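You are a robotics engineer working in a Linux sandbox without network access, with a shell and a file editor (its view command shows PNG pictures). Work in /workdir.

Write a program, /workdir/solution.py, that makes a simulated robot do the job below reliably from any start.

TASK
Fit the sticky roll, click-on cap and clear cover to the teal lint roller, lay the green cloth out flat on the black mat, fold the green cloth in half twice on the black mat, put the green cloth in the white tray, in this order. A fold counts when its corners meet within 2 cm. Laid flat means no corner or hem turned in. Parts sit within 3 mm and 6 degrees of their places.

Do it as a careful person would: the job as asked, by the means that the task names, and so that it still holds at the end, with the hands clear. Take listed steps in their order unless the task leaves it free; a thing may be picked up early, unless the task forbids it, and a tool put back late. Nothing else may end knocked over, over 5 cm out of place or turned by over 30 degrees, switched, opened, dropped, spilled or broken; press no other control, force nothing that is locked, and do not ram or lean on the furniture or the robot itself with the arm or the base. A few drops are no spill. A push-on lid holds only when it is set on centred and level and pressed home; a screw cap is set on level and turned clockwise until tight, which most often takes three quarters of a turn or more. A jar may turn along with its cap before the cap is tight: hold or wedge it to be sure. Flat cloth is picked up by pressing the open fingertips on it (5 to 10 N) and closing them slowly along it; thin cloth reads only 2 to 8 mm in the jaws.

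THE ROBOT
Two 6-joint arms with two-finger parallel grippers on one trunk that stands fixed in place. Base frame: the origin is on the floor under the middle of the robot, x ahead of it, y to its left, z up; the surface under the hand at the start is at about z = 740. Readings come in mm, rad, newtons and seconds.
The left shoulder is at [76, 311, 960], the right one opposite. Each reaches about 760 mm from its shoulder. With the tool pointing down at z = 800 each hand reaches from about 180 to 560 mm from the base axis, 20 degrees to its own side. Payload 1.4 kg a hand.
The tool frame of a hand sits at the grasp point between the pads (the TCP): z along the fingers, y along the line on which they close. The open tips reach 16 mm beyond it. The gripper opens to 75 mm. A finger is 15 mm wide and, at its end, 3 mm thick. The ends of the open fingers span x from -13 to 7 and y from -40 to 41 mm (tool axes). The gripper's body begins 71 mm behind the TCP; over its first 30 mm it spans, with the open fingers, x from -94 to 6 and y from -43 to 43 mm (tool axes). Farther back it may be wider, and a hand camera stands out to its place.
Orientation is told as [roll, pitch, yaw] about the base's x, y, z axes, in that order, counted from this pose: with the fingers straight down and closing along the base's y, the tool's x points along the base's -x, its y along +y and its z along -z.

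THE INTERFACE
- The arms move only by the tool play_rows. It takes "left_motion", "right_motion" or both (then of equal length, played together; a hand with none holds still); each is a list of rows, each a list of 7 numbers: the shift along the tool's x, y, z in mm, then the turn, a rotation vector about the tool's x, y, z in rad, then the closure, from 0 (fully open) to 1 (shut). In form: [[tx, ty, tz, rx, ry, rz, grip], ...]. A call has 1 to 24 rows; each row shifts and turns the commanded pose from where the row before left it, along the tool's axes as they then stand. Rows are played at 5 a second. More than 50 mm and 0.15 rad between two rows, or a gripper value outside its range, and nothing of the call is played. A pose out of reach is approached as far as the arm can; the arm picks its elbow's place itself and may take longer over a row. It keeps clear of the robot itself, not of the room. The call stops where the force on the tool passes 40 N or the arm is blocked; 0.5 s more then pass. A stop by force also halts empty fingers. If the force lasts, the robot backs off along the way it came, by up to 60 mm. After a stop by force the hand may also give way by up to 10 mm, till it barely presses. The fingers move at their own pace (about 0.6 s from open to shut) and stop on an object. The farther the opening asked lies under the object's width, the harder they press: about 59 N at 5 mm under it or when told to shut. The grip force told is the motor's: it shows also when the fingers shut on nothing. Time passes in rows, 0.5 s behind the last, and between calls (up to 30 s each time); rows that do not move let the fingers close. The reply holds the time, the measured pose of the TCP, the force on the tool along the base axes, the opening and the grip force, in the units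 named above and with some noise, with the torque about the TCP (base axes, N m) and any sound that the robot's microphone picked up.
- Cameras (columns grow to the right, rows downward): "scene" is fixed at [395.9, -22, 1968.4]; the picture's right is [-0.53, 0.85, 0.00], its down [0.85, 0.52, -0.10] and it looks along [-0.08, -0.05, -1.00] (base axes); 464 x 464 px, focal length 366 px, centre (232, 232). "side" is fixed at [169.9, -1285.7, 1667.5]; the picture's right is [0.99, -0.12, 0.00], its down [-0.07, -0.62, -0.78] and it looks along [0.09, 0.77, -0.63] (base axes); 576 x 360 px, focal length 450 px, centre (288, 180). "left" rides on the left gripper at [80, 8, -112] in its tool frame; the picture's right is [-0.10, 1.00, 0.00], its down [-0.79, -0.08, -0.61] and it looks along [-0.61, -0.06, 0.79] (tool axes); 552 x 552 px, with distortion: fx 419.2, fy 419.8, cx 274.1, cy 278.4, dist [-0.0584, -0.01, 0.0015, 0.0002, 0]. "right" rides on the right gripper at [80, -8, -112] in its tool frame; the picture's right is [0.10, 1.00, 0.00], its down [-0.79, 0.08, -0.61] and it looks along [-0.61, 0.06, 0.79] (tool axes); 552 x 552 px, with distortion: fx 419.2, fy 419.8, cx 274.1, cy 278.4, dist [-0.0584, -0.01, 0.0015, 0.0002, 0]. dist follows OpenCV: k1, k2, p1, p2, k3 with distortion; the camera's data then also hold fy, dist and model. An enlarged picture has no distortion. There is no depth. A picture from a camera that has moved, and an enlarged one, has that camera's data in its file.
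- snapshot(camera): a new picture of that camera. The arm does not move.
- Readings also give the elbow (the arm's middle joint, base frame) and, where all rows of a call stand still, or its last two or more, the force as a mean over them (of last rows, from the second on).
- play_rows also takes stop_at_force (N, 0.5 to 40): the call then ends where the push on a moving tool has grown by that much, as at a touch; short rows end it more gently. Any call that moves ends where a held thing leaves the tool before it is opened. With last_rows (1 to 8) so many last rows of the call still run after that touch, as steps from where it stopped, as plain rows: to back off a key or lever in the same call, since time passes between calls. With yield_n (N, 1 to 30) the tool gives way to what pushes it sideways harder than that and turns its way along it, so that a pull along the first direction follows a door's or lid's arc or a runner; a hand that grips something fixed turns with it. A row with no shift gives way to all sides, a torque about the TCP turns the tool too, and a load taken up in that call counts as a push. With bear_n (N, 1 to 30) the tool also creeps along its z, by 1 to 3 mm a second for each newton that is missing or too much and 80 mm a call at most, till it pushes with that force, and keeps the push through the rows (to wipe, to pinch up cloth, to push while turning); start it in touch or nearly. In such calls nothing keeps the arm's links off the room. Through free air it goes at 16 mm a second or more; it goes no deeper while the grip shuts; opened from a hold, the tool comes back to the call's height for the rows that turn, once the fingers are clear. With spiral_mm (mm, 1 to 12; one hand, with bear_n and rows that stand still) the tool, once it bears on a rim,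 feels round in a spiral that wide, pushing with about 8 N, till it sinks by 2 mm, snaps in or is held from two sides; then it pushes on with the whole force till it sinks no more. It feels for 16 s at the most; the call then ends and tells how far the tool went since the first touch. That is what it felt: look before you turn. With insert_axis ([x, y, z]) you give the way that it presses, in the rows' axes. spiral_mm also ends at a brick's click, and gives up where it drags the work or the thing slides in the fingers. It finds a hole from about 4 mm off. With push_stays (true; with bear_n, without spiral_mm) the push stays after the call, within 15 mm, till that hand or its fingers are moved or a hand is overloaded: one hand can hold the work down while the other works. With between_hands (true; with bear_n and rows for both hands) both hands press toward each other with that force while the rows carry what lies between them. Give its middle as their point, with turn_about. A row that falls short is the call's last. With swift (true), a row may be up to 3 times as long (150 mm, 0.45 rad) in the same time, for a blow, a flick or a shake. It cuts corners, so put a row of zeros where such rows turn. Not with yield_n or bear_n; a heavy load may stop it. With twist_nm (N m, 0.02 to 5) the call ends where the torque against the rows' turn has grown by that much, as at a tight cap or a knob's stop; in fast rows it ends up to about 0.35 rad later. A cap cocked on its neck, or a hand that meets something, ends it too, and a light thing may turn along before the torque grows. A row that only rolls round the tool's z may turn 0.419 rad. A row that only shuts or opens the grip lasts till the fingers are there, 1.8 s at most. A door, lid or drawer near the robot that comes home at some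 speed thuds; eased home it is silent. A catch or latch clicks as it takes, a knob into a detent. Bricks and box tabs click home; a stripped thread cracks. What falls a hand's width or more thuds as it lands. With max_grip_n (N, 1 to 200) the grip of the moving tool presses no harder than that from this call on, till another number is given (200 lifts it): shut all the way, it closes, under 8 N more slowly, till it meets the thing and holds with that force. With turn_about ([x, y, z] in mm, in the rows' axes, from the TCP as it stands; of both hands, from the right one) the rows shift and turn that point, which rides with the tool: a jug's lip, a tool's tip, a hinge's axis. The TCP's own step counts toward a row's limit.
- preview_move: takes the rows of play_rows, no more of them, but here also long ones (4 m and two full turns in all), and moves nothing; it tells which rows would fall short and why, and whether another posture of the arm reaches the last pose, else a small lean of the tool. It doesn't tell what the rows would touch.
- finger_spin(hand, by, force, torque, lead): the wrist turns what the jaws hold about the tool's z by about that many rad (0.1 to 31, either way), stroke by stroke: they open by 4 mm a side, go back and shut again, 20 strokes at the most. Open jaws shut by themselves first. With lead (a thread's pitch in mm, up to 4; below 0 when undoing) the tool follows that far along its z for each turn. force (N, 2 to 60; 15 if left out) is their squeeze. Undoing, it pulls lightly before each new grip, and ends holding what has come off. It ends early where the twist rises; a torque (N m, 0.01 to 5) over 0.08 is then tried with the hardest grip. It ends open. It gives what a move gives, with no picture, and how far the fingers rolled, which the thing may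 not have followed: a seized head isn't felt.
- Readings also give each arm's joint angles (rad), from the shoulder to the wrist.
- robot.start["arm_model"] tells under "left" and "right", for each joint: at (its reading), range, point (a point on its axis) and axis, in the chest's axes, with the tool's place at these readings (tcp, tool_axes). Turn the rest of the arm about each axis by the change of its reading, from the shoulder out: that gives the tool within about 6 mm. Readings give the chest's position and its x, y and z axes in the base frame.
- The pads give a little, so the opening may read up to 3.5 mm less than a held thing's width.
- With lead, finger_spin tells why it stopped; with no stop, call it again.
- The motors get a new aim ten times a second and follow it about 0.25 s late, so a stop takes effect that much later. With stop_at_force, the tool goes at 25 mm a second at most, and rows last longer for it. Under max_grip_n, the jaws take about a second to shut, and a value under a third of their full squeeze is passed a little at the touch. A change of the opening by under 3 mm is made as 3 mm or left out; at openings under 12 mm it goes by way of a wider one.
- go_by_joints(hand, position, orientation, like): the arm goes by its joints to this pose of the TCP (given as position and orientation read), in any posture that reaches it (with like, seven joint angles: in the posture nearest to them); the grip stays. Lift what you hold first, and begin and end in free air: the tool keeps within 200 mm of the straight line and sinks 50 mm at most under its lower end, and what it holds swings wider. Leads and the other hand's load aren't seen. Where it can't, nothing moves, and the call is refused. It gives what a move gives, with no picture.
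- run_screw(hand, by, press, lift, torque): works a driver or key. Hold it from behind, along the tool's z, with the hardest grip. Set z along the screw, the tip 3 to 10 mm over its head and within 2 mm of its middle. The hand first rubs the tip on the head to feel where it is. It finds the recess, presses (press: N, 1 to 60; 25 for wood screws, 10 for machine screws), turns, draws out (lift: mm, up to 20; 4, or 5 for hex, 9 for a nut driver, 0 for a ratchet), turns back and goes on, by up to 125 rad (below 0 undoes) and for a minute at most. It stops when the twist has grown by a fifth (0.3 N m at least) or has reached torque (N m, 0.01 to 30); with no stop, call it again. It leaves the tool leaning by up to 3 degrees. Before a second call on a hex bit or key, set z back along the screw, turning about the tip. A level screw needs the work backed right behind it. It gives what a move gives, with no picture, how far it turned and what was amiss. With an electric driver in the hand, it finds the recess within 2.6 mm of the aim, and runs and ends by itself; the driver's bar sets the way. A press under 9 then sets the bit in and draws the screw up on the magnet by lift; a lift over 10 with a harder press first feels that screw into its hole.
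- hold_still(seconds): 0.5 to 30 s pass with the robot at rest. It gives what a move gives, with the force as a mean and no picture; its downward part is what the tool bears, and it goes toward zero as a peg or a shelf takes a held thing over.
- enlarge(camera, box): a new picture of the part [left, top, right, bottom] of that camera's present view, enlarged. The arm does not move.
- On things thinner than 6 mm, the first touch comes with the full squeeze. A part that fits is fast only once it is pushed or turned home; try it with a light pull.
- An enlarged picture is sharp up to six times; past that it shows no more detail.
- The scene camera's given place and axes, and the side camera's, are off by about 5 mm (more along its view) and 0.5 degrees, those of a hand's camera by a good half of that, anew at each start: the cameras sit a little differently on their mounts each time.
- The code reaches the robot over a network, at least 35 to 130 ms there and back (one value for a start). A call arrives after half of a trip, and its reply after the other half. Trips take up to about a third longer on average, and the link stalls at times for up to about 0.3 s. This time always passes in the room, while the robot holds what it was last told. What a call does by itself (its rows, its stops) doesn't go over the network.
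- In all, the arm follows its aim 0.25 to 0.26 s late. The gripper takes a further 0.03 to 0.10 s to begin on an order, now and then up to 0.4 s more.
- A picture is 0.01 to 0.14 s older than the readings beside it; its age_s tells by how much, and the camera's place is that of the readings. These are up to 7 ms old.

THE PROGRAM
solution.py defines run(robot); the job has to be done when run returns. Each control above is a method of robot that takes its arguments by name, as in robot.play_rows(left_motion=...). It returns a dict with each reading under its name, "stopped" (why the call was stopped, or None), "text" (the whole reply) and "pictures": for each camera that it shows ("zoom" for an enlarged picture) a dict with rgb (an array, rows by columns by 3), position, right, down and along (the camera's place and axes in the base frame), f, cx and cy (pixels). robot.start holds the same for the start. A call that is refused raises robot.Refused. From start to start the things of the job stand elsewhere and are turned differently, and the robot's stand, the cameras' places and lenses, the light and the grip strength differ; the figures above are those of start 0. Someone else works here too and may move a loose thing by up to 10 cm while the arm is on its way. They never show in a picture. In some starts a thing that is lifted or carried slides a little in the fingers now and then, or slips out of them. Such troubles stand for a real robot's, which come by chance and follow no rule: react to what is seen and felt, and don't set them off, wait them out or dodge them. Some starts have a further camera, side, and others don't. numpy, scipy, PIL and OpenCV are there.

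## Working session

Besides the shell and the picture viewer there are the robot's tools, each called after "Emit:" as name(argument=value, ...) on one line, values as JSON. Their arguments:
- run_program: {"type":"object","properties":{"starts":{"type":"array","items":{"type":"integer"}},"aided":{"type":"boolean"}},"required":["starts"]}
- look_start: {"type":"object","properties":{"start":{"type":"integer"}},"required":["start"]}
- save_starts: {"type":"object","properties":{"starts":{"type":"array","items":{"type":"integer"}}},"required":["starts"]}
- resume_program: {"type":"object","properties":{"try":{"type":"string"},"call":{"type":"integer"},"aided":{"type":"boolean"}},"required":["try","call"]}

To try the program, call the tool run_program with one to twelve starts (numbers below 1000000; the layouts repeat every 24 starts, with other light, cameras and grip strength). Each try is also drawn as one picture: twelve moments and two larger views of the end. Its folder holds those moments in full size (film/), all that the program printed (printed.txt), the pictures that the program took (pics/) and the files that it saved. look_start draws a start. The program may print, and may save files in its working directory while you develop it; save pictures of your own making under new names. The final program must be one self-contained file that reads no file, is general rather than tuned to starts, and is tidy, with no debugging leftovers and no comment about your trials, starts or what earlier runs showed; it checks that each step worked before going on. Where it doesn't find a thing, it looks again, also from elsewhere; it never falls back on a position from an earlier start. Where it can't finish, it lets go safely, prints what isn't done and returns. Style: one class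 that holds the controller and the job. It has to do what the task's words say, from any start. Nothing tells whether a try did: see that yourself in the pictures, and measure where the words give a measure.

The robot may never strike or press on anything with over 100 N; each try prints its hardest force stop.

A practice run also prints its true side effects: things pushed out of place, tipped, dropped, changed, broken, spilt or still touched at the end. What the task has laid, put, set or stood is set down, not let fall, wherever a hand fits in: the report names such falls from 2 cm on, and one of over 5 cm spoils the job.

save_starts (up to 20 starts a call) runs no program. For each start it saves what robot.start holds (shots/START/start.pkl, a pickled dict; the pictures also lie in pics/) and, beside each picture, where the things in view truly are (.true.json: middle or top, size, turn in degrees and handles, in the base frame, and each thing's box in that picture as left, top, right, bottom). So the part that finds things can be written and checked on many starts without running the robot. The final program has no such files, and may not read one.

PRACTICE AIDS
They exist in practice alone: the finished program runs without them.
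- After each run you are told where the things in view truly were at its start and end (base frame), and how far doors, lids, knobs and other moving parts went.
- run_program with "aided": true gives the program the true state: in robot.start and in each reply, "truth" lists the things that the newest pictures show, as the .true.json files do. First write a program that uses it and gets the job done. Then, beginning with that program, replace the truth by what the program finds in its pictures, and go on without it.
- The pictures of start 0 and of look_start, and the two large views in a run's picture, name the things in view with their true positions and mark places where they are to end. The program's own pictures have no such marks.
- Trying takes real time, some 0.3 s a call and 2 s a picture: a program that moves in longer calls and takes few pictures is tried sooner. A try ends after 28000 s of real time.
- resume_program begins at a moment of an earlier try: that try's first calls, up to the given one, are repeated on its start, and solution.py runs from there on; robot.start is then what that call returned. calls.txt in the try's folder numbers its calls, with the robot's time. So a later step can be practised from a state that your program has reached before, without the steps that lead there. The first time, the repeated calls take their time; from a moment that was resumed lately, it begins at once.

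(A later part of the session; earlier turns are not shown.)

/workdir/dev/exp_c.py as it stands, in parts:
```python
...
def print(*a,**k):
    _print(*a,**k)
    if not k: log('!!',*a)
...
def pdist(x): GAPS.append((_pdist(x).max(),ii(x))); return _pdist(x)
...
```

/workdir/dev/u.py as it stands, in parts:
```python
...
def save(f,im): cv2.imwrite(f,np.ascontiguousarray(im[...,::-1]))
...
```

Emit:
run_program(starts=[344,345,356,357])

```text
start 344: the program ran to its end; ended at 525 s after 353 calls; force stops 0; side effects: none; picture: runs/106_start344/film.png
truly, at the start (base frame, mm): teal lint roller middle [581.0, 288.0, 832.0], turned -22.0 degrees; sticky roll middle [482.0, 260.0, 790.0], turned -81.0 degrees; clear cover middle [427.0, 149.0, 800.0], turned -14.0 degrees; click-on cap middle [653.0, 90.0, 746.0], turned 79.0 degrees; green cloth middle [293.0, 196.0, 762.0], its own corners [[194.0, 216.0, 742.0], [297.0, 154.0, 742.0], [231.0, 134.0, 766.0], [365.0, 337.0, 745.0]], 24% lying open; black mat top [425.0, -205.0, 740.0], turned -90.0 degrees; cloth tray top [335.0, -585.0, 744.0], turned -90.0 degrees
truly, at the end (base frame, mm): teal lint roller middle [583.0, 285.0, 832.0], turned -26.0 degrees; sticky roll middle [583.0, 285.0, 864.0], turned -76.0 degrees; clear cover middle [583.0, 285.0, 874.0], turned 15.0 degrees; click-on cap middle [583.0, 285.0, 921.0], turned 111.0 degrees; green cloth middle [329.0, -598.0, 755.0], its own corners [[254.0, -674.0, 753.0], [254.0, -675.0, 749.0], [251.0, -674.0, 746.0], [245.0, -664.0, 757.0]], 25% lying open; black mat top [425.0, -205.0, 740.0], turned -90.0 degrees; cloth tray top [335.0, -585.0, 744.0], turned -90.0 degrees; white tray middle [335.0, -585.0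, 752.0], turned -90.0 degrees
The job is done.

start 345: the program ran to its end; ended at 913 s after 532 calls; force stops 0; side effects: none; picture: runs/106_start345/film.png
truly, at the start (base frame, mm): teal lint roller middle [675.0, 341.0, 832.0], turned 175.0 degrees; sticky roll middle [513.0, 331.0, 790.0], turned 177.0 degrees; clear cover middle [537.0, 225.0, 800.0], turned -127.0 degrees; click-on cap middle [626.0, 260.0, 746.0], turned -120.0 degrees; green cloth middle [386.0, 343.0, 763.0], its own corners [[299.0, 391.0, 747.0], [380.0, 298.0, 742.0], [321.0, 285.0, 769.0], [482.0, 465.0, 744.0]], 24% lying open; black mat top [525.0, -55.0, 740.0], turned -90.0 degrees; cloth tray top [435.0, -435.0, 744.0], turned -90.0 degrees
truly, at the end (base frame, mm): teal lint roller middle [369.0, 608.0, 832.0], turned -143.0 degrees; sticky roll middle [369.0, 608.0, 864.0], turned -142.0 degrees; clear cover middle [370.0, 607.0, 874.0], turned -74.0 degrees; click-on cap middle [369.0, 608.0, 921.0], turned -8.0 degrees; green cloth middle [435.0, -433.0, 755.0], its own corners [[365.0, -511.0, 749.0], [357.0, -506.0, 759.0], [359.0, -514.0, 755.0], [367.0, -511.0, 752.0]], 26% lying open; black mat top [525.0, -55.0, 740.0], turned -90.0 degrees; cloth tray top [435.0, -435.0, 744.0], turned -90.0 degrees
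Trying again: the fingers missed the cloth
Trying again: the corners of the cloth lie 19 mm apart
Trying again: the corners of the cloth lie 26 mm apart
The job is done.

start 356: the program ran to its end; ended at 617 s after 376 calls; force stops 0; side effects: none; picture: runs/106_start356/film.png
truly, at the start (base frame, mm): teal lint roller middle [533.0, 209.0, 832.0], turned -178.0 degrees; sticky roll middle [474.0, 313.0, 790.0], turned 93.0 degrees; clear cover middle [706.0, 162.0, 800.0], turned 175.0 degrees; click-on cap middle [635.0, 159.0, 746.0], turned 176.0 degrees; green cloth middle [372.0, 304.0, 764.0], its own corners [[293.0, 354.0, 758.0], [364.0, 258.0, 741.0], [325.0, 228.0, 780.0], [456.0, 430.0, 746.0]], 22% lying open; black mat top [475.0, -105.0, 740.0], turned -90.0 degrees; cloth tray top [385.0, -485.0, 744.0], turned -90.0 degrees
truly, at the end (base frame, mm): teal lint roller middle [399.0, 577.0, 832.0], turned -124.0 degrees; sticky roll middle [399.0, 577.0, 864.0], turned 140.0 degrees; clear cover middle [399.0, 576.0, 874.0], turned -130.0 degrees; click-on cap middle [399.0, 577.0, 921.0], turned -142.0 degrees; green cloth middle [384.0, -485.0, 753.0], its own corners [[314.0, -564.0, 751.0], [308.0, -565.0, 756.0], [309.0, -558.0, 762.0], [309.0, -557.0, 746.0]], 27% lying open; black mat top [475.0, -105.0, 740.0], turned -90.0 degrees; cloth tray top [385.0, -485.0, 744.0], turned -90.0 degrees; white tray middle [385.0, -485.0, 752.0], turned -90.0 degrees
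The job is done.

start 357: the program ran to its end; ended at 1183 s after 653 calls; force stops 0; side effects: none; picture: runs/106_start357/film.png
truly, at the start (base frame, mm): teal lint roller middle [490.0, 96.0, 832.0], turned -78.0 degrees; sticky roll middle [697.0, 91.0, 790.0], turned 96.0 degrees; clear cover middle [603.0, 72.0, 800.0], turned -51.0 degrees; click-on cap middle [537.0, 200.0, 746.0], turned 129.0 degrees; green cloth middle [345.0, 120.0, 763.0], its own corners [[259.0, 162.0, 743.0], [342.0, 78.0, 741.0], [270.0, 74.0, 766.0], [437.0, 245.0, 744.0]], 23% lying open; black mat top [475.0, -205.0, 740.0], turned -90.0 degrees; cloth tray top [385.0, -585.0, 744.0], turned -90.0 degrees
truly, at the end (base frame, mm): teal lint roller middle [475.0, 416.0, 832.0], turned -37.0 degrees; sticky roll middle [475.0, 416.0, 864.0], turned -175.0 degrees; clear cover middle [476.0, 416.0, 874.0], turned -12.0 degrees; click-on cap middle [475.0, 416.0, 921.0], turned 159.0 degrees; green cloth middle [381.0, -582.0, 753.0], its own corners [[307.0, -662.0, 749.0], [304.0, -660.0, 754.0], [303.0, -646.0, 758.0], [304.0, -654.0, 746.0]], 25% lying open; black mat top [475.0, -205.0, 740.0], turned -90.0 degrees; cloth tray top [385.0, -585.0, 744.0], turned -90.0 degrees; white tray middle [385.0, -585.0, 752.0], turned -90.0 degrees
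Trying again: the corners of the cloth lie 14 mm apart
Trying again: the corners of the cloth lie 16 mm apart
Trying again: the cloth could not be carried: stopped in row 5 (right hand): the held thing left the tool; the commanded pose is now the measured one
The job is done.
```

```bash
cd /workdir; cmp solution.py dev/final_v4.py && echo "solution = v4"; ls runs | tail -5; python3 - <<'E'
import numpy as np
from scipy.spatial.distance import pdist
C={344:[[254,-674,753],[254,-675,749],[251,-674,746],[245,-664,757]],
345:[[365,-511,749],[357,-506,759],[359,-514,755],[367,-511,752]],
356:[[314,-564,751],[308,-565,756],[309,-558,762],[309,-557,746]],
357:[[307,-662,749],[304,-660,754],[303,-646,758],[304,-654,746]]}
for k,c in C.items(): c=np.array(c,float); print(k,'3D %.1f  plan %.1f'%(pdist(c).max(),pdist(c[:,:2]).max()))
E
```

```text
solution = v4
105_start333
106_start344
106_start345
106_start356
106_start357
344 3D 16.3  plan 14.2
345 3D 13.7  plan 11.2
356 3D 16.0  plan 8.6
357 3D 18.8  plan 16.5
```

View /workdir/runs/106_start357/film.png

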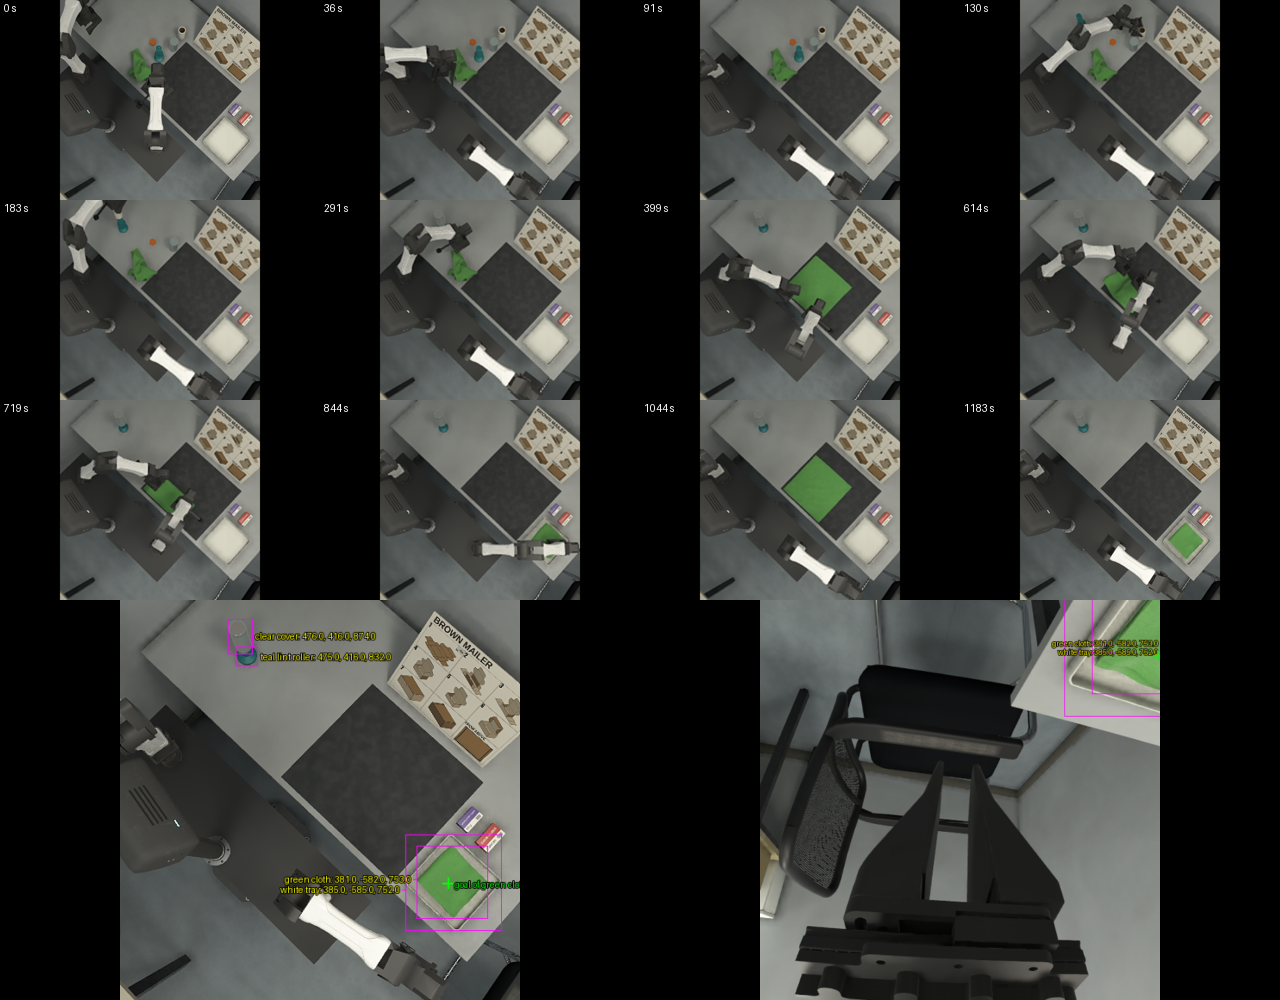

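Emit:
run_program(starts=[346,347,348,349,350,351,352,359])

```text
start 346: the program ran to its end; ended at 1723 s after 897 calls; force stops 0; side effects: none; picture: runs/107_start346/film.png
truly, at the start (base frame, mm): teal lint roller middle [704.0, 245.0, 832.0], turned -62.0 degrees; sticky roll middle [409.0, 236.0, 790.0], turned -163.0 degrees; clear cover middle [560.0, 373.0, 800.0], turned 46.0 degrees; click-on cap middle [554.0, 166.0, 746.0], turned -78.0 degrees; green cloth middle [298.0, 296.0, 764.0], its own corners [[204.0, 338.0, 767.0], [288.0, 255.0, 742.0], [229.0, 246.0, 757.0], [365.0, 434.0, 746.0]], 23% lying open; black mat top [425.0, -105.0, 740.0], turned -90.0 degrees; cloth tray top [335.0, -485.0, 744.0], turned -90.0 degrees
truly, at the end (base frame, mm): teal lint roller middle [387.0, 599.0, 832.0], turned -12.0 degrees; sticky roll middle [388.0, 598.0, 864.0], turned -103.0 degrees; clear cover middle [388.0, 598.0, 874.0], turned 81.0 degrees; click-on cap middle [387.0, 599.0, 921.0], turned -11.0 degrees; green cloth middle [334.0, -489.0, 757.0], its own corners [[275.0, -576.0, 752.0], [268.0, -569.0, 758.0], [263.0, -565.0, 747.0], [268.0, -571.0, 747.0]], 25% lying open; black mat top [425.0, -105.0, 740.0], turned -90.0 degrees; cloth tray top [335.0, -485.0, 744.0], turned -90.0 degrees; white tray middle [335.0, -485.0, 752.0], turned -90.0 degrees
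Trying again: the cloth is not neatly folded
Trying again: the corners of the cloth lie 27 mm apart
Trying again: the corners of the cloth lie 19 mm apart
Trying again: the corners of the cloth lie 17 mm apart
Trying again: the corners of the cloth lie 22 mm apart
Trying again: the corners of the cloth lie 16 mm apart
Trying again: the cloth could not be carried: stopped in row 6 (left hand): the held thing left the tool; the commanded pose is now the measured one
The job is done.

start 347: the program ran to its end; ended at 553 s after 333 calls; force stops 1, the hardest at 40 N; side effects: none; picture: runs/107_start347/film.png
truly, at the start (base frame, mm): teal lint roller middle [491.0, 156.0, 832.0], turned -5.0 degrees; sticky roll middle [377.0, 161.0, 790.0], turned -8.0 degrees; clear cover middle [666.0, 253.0, 800.0], turned -137.0 degrees; click-on cap middle [565.0, 199.0, 746.0], turned 2.0 degrees; green cloth middle [289.0, 289.0, 765.0], its own corners [[206.0, 331.0, 756.0], [280.0, 254.0, 742.0], [219.0, 246.0, 770.0], [374.0, 415.0, 743.0]], 22% lying open; black mat top [425.0, -105.0, 740.0], turned -90.0 degrees; cloth tray top [335.0, -485.0, 744.0], turned -90.0 degrees
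truly, at the end (base frame, mm): teal lint roller middle [424.0, 560.0, 832.0], turned 51.0 degrees; sticky roll middle [423.0, 559.0, 864.0], turned 51.0 degrees; clear cover middle [423.0, 559.0, 874.0], turned -91.0 degrees; click-on cap middle [424.0, 560.0, 921.0], turned 52.0 degrees; green cloth middle [332.0, -490.0, 756.0], its own corners [[260.0, -564.0, 756.0], [267.0, -569.0, 746.0], [264.0, -574.0, 748.0], [266.0, -572.0, 752.0]], 25% lying open; black mat top [425.0, -105.0, 740.0], turned -90.0 degrees; cloth tray top [335.0, -485.0, 744.0], turned -90.0 degrees; white tray middle [335.0, -485.0, 752.0], turned -90.0 degrees
The job is done.

start 348: the program ran to its end; ended at 814 s after 459 calls; force stops 0; side effects: none; picture: runs/107_start348/film.png
truly, at the start (base frame, mm): teal lint roller middle [654.0, 332.0, 832.0], turned -122.0 degrees; sticky roll middle [409.0, 334.0, 790.0], turned 12.0 degrees; clear cover middle [563.0, 461.0, 800.0], turned -91.0 degrees; click-on cap middle [551.0, 284.0, 746.0], turned -97.0 degrees; green cloth middle [301.0, 424.0, 766.0], its own corners [[221.0, 471.0, 751.0], [289.0, 379.0, 741.0], [260.0, 338.0, 789.0], [396.0, 542.0, 746.0]], 22% lying open; black mat top [425.0, -5.0, 740.0], turned -90.0 degrees; cloth tray top [335.0, -385.0, 744.0], turned -90.0 degrees
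truly, at the end (base frame, mm): teal lint roller middle [267.0, 677.0, 832.0], turned -64.0 degrees; sticky roll middle [267.0, 676.0, 864.0], turned 71.0 degrees; clear cover middle [267.0, 676.0, 874.0], turned -43.0 degrees; click-on cap middle [267.0, 677.0, 921.0], turned -33.0 degrees; green cloth middle [329.0, -391.0, 752.0], its own corners [[251.0, -461.0, 758.0], [251.0, -467.0, 746.0], [252.0, -468.0, 751.0], [256.0, -469.0, 754.0]], 25% lying open; black mat top [425.0, -5.0, 740.0], turned -90.0 degrees; cloth tray top [335.0, -385.0, 744.0], turned -90.0 degrees; white tray middle [335.0, -385.0, 752.0], turned -90.0 degrees
Trying again: the corners of the cloth lie 16 mm apart
The job is done.

start 349: the program ran to its end; ended at 1160 s after 614 calls; force stops 0; side effects: none; picture: runs/107_start349/film.png
truly, at the start (base frame, mm): teal lint roller middle [526.0, 257.0, 832.0], turned -102.0 degrees; sticky roll middle [539.0, 375.0, 790.0], turned -121.0 degrees; clear cover middle [552.0, 459.0, 800.0], turned -175.0 degrees; click-on cap middle [608.0, 214.0, 746.0], turned -87.0 degrees; green cloth middle [349.0, 347.0, 762.0], its own corners [[258.0, 377.0, 742.0], [348.0, 308.0, 742.0], [276.0, 303.0, 772.0], [446.0, 470.0, 744.0]], 24% lying open; black mat top [475.0, -55.0, 740.0], turned -90.0 degrees; cloth tray top [385.0, -435.0, 744.0], turned -90.0 degrees
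truly, at the end (base frame, mm): teal lint roller middle [297.0, 664.0, 832.0], turned -39.0 degrees; sticky roll middle [297.0, 664.0, 864.0], turned -129.0 degrees; clear cover middle [298.0, 665.0, 874.0], turned -132.0 degrees; click-on cap middle [297.0, 664.0, 921.0], turned -19.0 degrees; green cloth middle [376.0, -435.0, 753.0], its own corners [[307.0, -520.0, 752.0], [303.0, -511.0, 757.0], [303.0, -507.0, 761.0], [304.0, -513.0, 746.0]], 27% lying open; black mat top [475.0, -55.0, 740.0], turned -90.0 degrees; cloth tray top [385.0, -435.0, 744.0], turned -90.0 degrees; white tray middle [385.0, -435.0, 752.0], turned -90.0 degrees
Trying again: the fingers missed the cloth
Trying again: the corners of the cloth lie 19 mm apart
Trying again: the corners of the cloth lie 59 mm apart
Trying again: the fingers missed the cloth
The job is done.

start 350: the program ran to its end; ended at 566 s after 340 calls; force stops 0; side effects: none; picture: runs/107_start350/film.png
truly, at the start (base frame, mm): teal lint roller middle [535.0, 350.0, 832.0], turned -144.0 degrees; sticky roll middle [730.0, 166.0, 790.0], turned 23.0 degrees; clear cover middle [640.0, 122.0, 800.0], turned 41.0 degrees; click-on cap middle [521.0, 166.0, 746.0], turned 42.0 degrees; green cloth middle [342.0, 206.0, 764.0], its own corners [[272.0, 270.0, 756.0], [333.0, 157.0, 742.0], [292.0, 128.0, 784.0], [431.0, 328.0, 745.0]], 22% lying open; black mat top [475.0, -155.0, 740.0], turned -90.0 degrees; cloth tray top [385.0, -535.0, 744.0], turned -90.0 degrees
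truly, at the end (base frame, mm): teal lint roller middle [543.0, 352.0, 832.0], turned -143.0 degrees; sticky roll middle [543.0, 352.0, 864.0], turned 27.0 degrees; clear cover middle [544.0, 353.0, 874.0], turned 66.0 degrees; click-on cap middle [543.0, 352.0, 921.0], turned 66.0 degrees; green cloth middle [387.0, -541.0, 756.0], its own corners [[310.0, -615.0, 749.0], [312.0, -620.0, 751.0], [312.0, -615.0, 755.0], [312.0, -614.0, 758.0]], 25% lying open; black mat top [475.0, -155.0, 740.0], turned -90.0 degrees; cloth tray top [385.0, -535.0, 744.0], turned -90.0 degrees; white tray middle [385.0, -535.0, 752.0], turned -90.0 degrees
The job is done.

start 351: the program ran to its end; ended at 1028 s after 560 calls; force stops 0; side effects: none; picture: runs/107_start351/film.png
truly, at the start (base frame, mm): teal lint roller middle [750.0, 211.0, 832.0], turned -12.0 degrees; sticky roll middle [511.0, 165.0, 790.0], turned 137.0 degrees; clear cover middle [542.0, 324.0, 800.0], turned -46.0 degrees; click-on cap middle [652.0, 214.0, 746.0], turned -72.0 degrees; green cloth middle [291.0, 315.0, 763.0], its own corners [[249.0, 411.0, 744.0], [279.0, 269.0, 741.0], [243.0, 236.0, 781.0], [379.0, 439.0, 745.0]], 25% lying open; black mat top [425.0, -105.0, 740.0], turned -90.0 degrees; cloth tray top [335.0, -485.0, 744.0], turned -90.0 degrees
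truly, at the end (base frame, mm): teal lint roller middle [394.0, 604.0, 832.0], turned 38.0 degrees; sticky roll middle [394.0, 604.0, 864.0], turned -161.0 degrees; clear cover middle [395.0, 605.0, 874.0], turned -3.0 degrees; click-on cap middle [394.0, 604.0, 921.0], turned -20.0 degrees; green cloth middle [338.0, -482.0, 755.0], its own corners [[260.0, -558.0, 755.0], [265.0, -557.0, 752.0], [260.0, -551.0, 749.0], [257.0, -550.0, 758.0]], 25% lying open; black mat top [425.0, -105.0, 740.0], turned -90.0 degrees; cloth tray top [335.0, -485.0, 744.0], turned -90.0 degrees; white tray middle [335.0, -485.0, 752.0], turned -90.0 degrees
Trying again: the fingers missed the cloth
Trying again: the corners of the cloth lie 19 mm apart
Trying again: the corners of the cloth lie 17 mm apart
The job is done.

start 352: the program ran to its end; ended at 1202 s after 641 calls; force stops 0; side effects: none; picture: runs/107_start352/film.png
truly, at the start (base frame, mm): teal lint roller middle [488.0, 141.0, 832.0], turned 3.0 degrees; sticky roll middle [657.0, 150.0, 790.0], turned -42.0 degrees; clear cover middle [671.0, 281.0, 800.0], turned -137.0 degrees; click-on cap middle [501.0, 391.0, 746.0], turned -118.0 degrees; green cloth middle [338.0, 241.0, 763.0], its own corners [[244.0, 267.0, 742.0], [339.0, 197.0, 741.0], [275.0, 181.0, 763.0], [412.0, 377.0, 744.0]], 23% lying open; black mat top [475.0, -155.0, 740.0], turned -90.0 degrees; cloth tray top [385.0, -535.0, 744.0], turned -90.0 degrees
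truly, at the end (base frame, mm): teal lint roller middle [422.0, 544.0, 832.0], turned 62.0 degrees; sticky roll middle [423.0, 544.0, 864.0], turned 10.0 degrees; clear cover middle [423.0, 544.0, 874.0], turned -98.0 degrees; click-on cap middle [422.0, 544.0, 921.0], turned -78.0 degrees; green cloth middle [381.0, -543.0, 753.0], its own corners [[301.0, -609.0, 760.0], [298.0, -612.0, 746.0], [300.0, -616.0, 753.0], [307.0, -621.0, 753.0]], 27% lying open; black mat top [475.0, -155.0, 740.0], turned -90.0 degrees; cloth tray top [385.0, -535.0, 744.0], turned -90.0 degrees; white tray middle [385.0, -535.0, 752.0], turned -90.0 degrees
Trying again: the corners of the cloth lie 18 mm apart
Trying again: the cloth could not be carried: it slipped out of the fingers
Trying again: the fingers missed the cloth
The job is done.

start 359: the program ran to its end; ended at 1763 s after 925 calls; force stops 0; side effects: none; picture: runs/107_start359/film.png
truly, at the start (base frame, mm): teal lint roller middle [520.0, 164.0, 832.0], turned 179.0 degrees; sticky roll middle [571.0, 309.0, 790.0], turned 5.0 degrees; clear cover middle [745.0, 131.0, 800.0], turned 163.0 degrees; click-on cap middle [568.0, 239.0, 746.0], turned 3.0 degrees; green cloth middle [377.0, 240.0, 762.0], its own corners [[288.0, 275.0, 742.0], [375.0, 197.0, 742.0], [309.0, 183.0, 761.0], [475.0, 364.0, 745.0]], 23% lying open; black mat top [525.0, -155.0, 740.0], turned -90.0 degrees; cloth tray top [435.0, -535.0, 744.0], turned -90.0 degrees
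truly, at the end (base frame, mm): teal lint roller middle [410.0, 568.0, 832.0], turned -130.0 degrees; sticky roll middle [410.0, 569.0, 864.0], turned 45.0 degrees; clear cover middle [410.0, 570.0, 874.0], turned -143.0 degrees; click-on cap middle [410.0, 568.0, 921.0], turned 51.0 degrees; green cloth middle [432.0, -537.0, 756.0], its own corners [[358.0, -611.0, 749.0], [355.0, -613.0, 752.0], [349.0, -605.0, 756.0], [358.0, -609.0, 746.0]], 26% lying open; black mat top [525.0, -155.0, 740.0], turned -90.0 degrees; cloth tray top [435.0, -535.0, 744.0], turned -90.0 degrees; white tray middle [435.0, -535.0, 752.0], turned -90.0 degrees
Trying again: the fingers missed the cloth
Trying again: the fingers missed the cloth
Trying again: the corners of the cloth lie 17 mm apart
Trying again: the corners of the cloth lie 43 mm apart
Trying again: the fingers missed the cloth
Trying again: the corners of the cloth lie 17 mm apart
Trying again: the corners of the cloth lie 19 mm apart
Trying again: the arms were stopped on their way
Trying again: the corners of the cloth lie 30 mm apart
Trying again: the cloth is not neatly folded
Trying again: the corners of the cloth lie 27 mm apart
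The job is done.
```

```bash
cd /workdir; python3 - <<'E'
import numpy as np
from scipy.spatial.distance import pdist
C={346:[[275,-576,752],[268,-569,758],[263,-565,747],[268,-571,747]],
347:[[260,-564,756],[267,-569,746],[264,-574,748],[266,-572,752]],
348:[[251,-461,758],[251,-467,746],[252,-468,751],[256,-469,754]],
349:[[307,-520,752],[303,-511,757],[303,-507,761],[304,-513,746]],
350:[[310,-615,749],[312,-620,751],[312,-615,755],[312,-614,758]],
351:[[260,-558,755],[265,-557,752],[260,-551,749],[257,-550,758]],
352:[[301,-609,760],[298,-612,746],[300,-616,753],[307,-621,753]],
359:[[358,-611,749],[355,-613,752],[349,-605,756],[358,-609,746]]}
for k,c in C.items(): c=np.array(c,float); print(k,'3D %.1f  plan %.1f'%(pdist(c).max(),pdist(c[:,:2]).max()))
from PIL import Image
import glob
fs=sorted(glob.glob('runs/10[67]_start*/film.png'))
S=Image.new('RGB',(1600,1200))
for i,f in enumerate(fs): S.paste(Image.open(f).crop((120,600,520,1000)),(400*(i%4),400*(i//4)))
S.save('dev/t.png'); print([f[14:17] for f in fs])
E
cat runs/107_start347/printed.txt; grep -v "play_rows$\|snapshot$\|enlarge$" runs/107_start347/calls.txt | head -20; grep -n "go_by_joints" -B14 -A8 src/c_ctrl.py | sed -n 1,80p
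```

```text
346 3D 17.0  plan 16.3
347 3D 13.4  plan 10.8
348 3D 13.4  plan 9.4
349 3D 16.3  plan 13.6
350 3D 9.3  plan 6.0
351 3D 12.2  plan 10.6
352 3D 15.1  plan 13.4
359 3D 14.0  plan 10.8
['344', '345', '356', '357', '346', '347', '348', '349', '350', '351', '352', '359']
The job is done.
1 0.9 s go_by_joints
2 1.7 s go_by_joints
220 334.7 s go_by_joints
221 335.6 s go_by_joints
92-        return None
93-
94-    @staticmethod
95-    def row_sizes(hand, path, shift, rotation):
96-        """The size of each step of a joint path, in units of the given shift or rotation."""
97-        poses = forward(hand, path)
98-        steps = np.linalg.inv(poses[:-1]) @ poses[1:]
99-        return np.maximum(np.linalg.norm(steps[:, :3, 3], axis=1) / shift,
100-                          Rotation.from_matrix(steps[:, :3, :3]).magnitude() / rotation)
101-
102-    def take_up(self, hand):
103-        """Aim the motors where the arm stands, so that the aim is known again."""
104-        aim = self.read_joints(hand)
105-        try:
106:            self.reading = self.robot.go_by_joints(hand=hand, position=list(self.reading[hand + "_position"]),
107-                                                   orientation=list(self.reading[hand + "_orientation"]))
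108-        except self.robot.Refused:
109-            pass
110-        self.aim[hand], self.heading[hand] = aim, np.zeros(6)
111-        self.goal[hand] = self.true_joints(hand)
112-
113-    def motor_aims(self, hand, path, push=None):
114-        """Aims that take the soft joints through true angles, pushing with a force at the TCP."""
```

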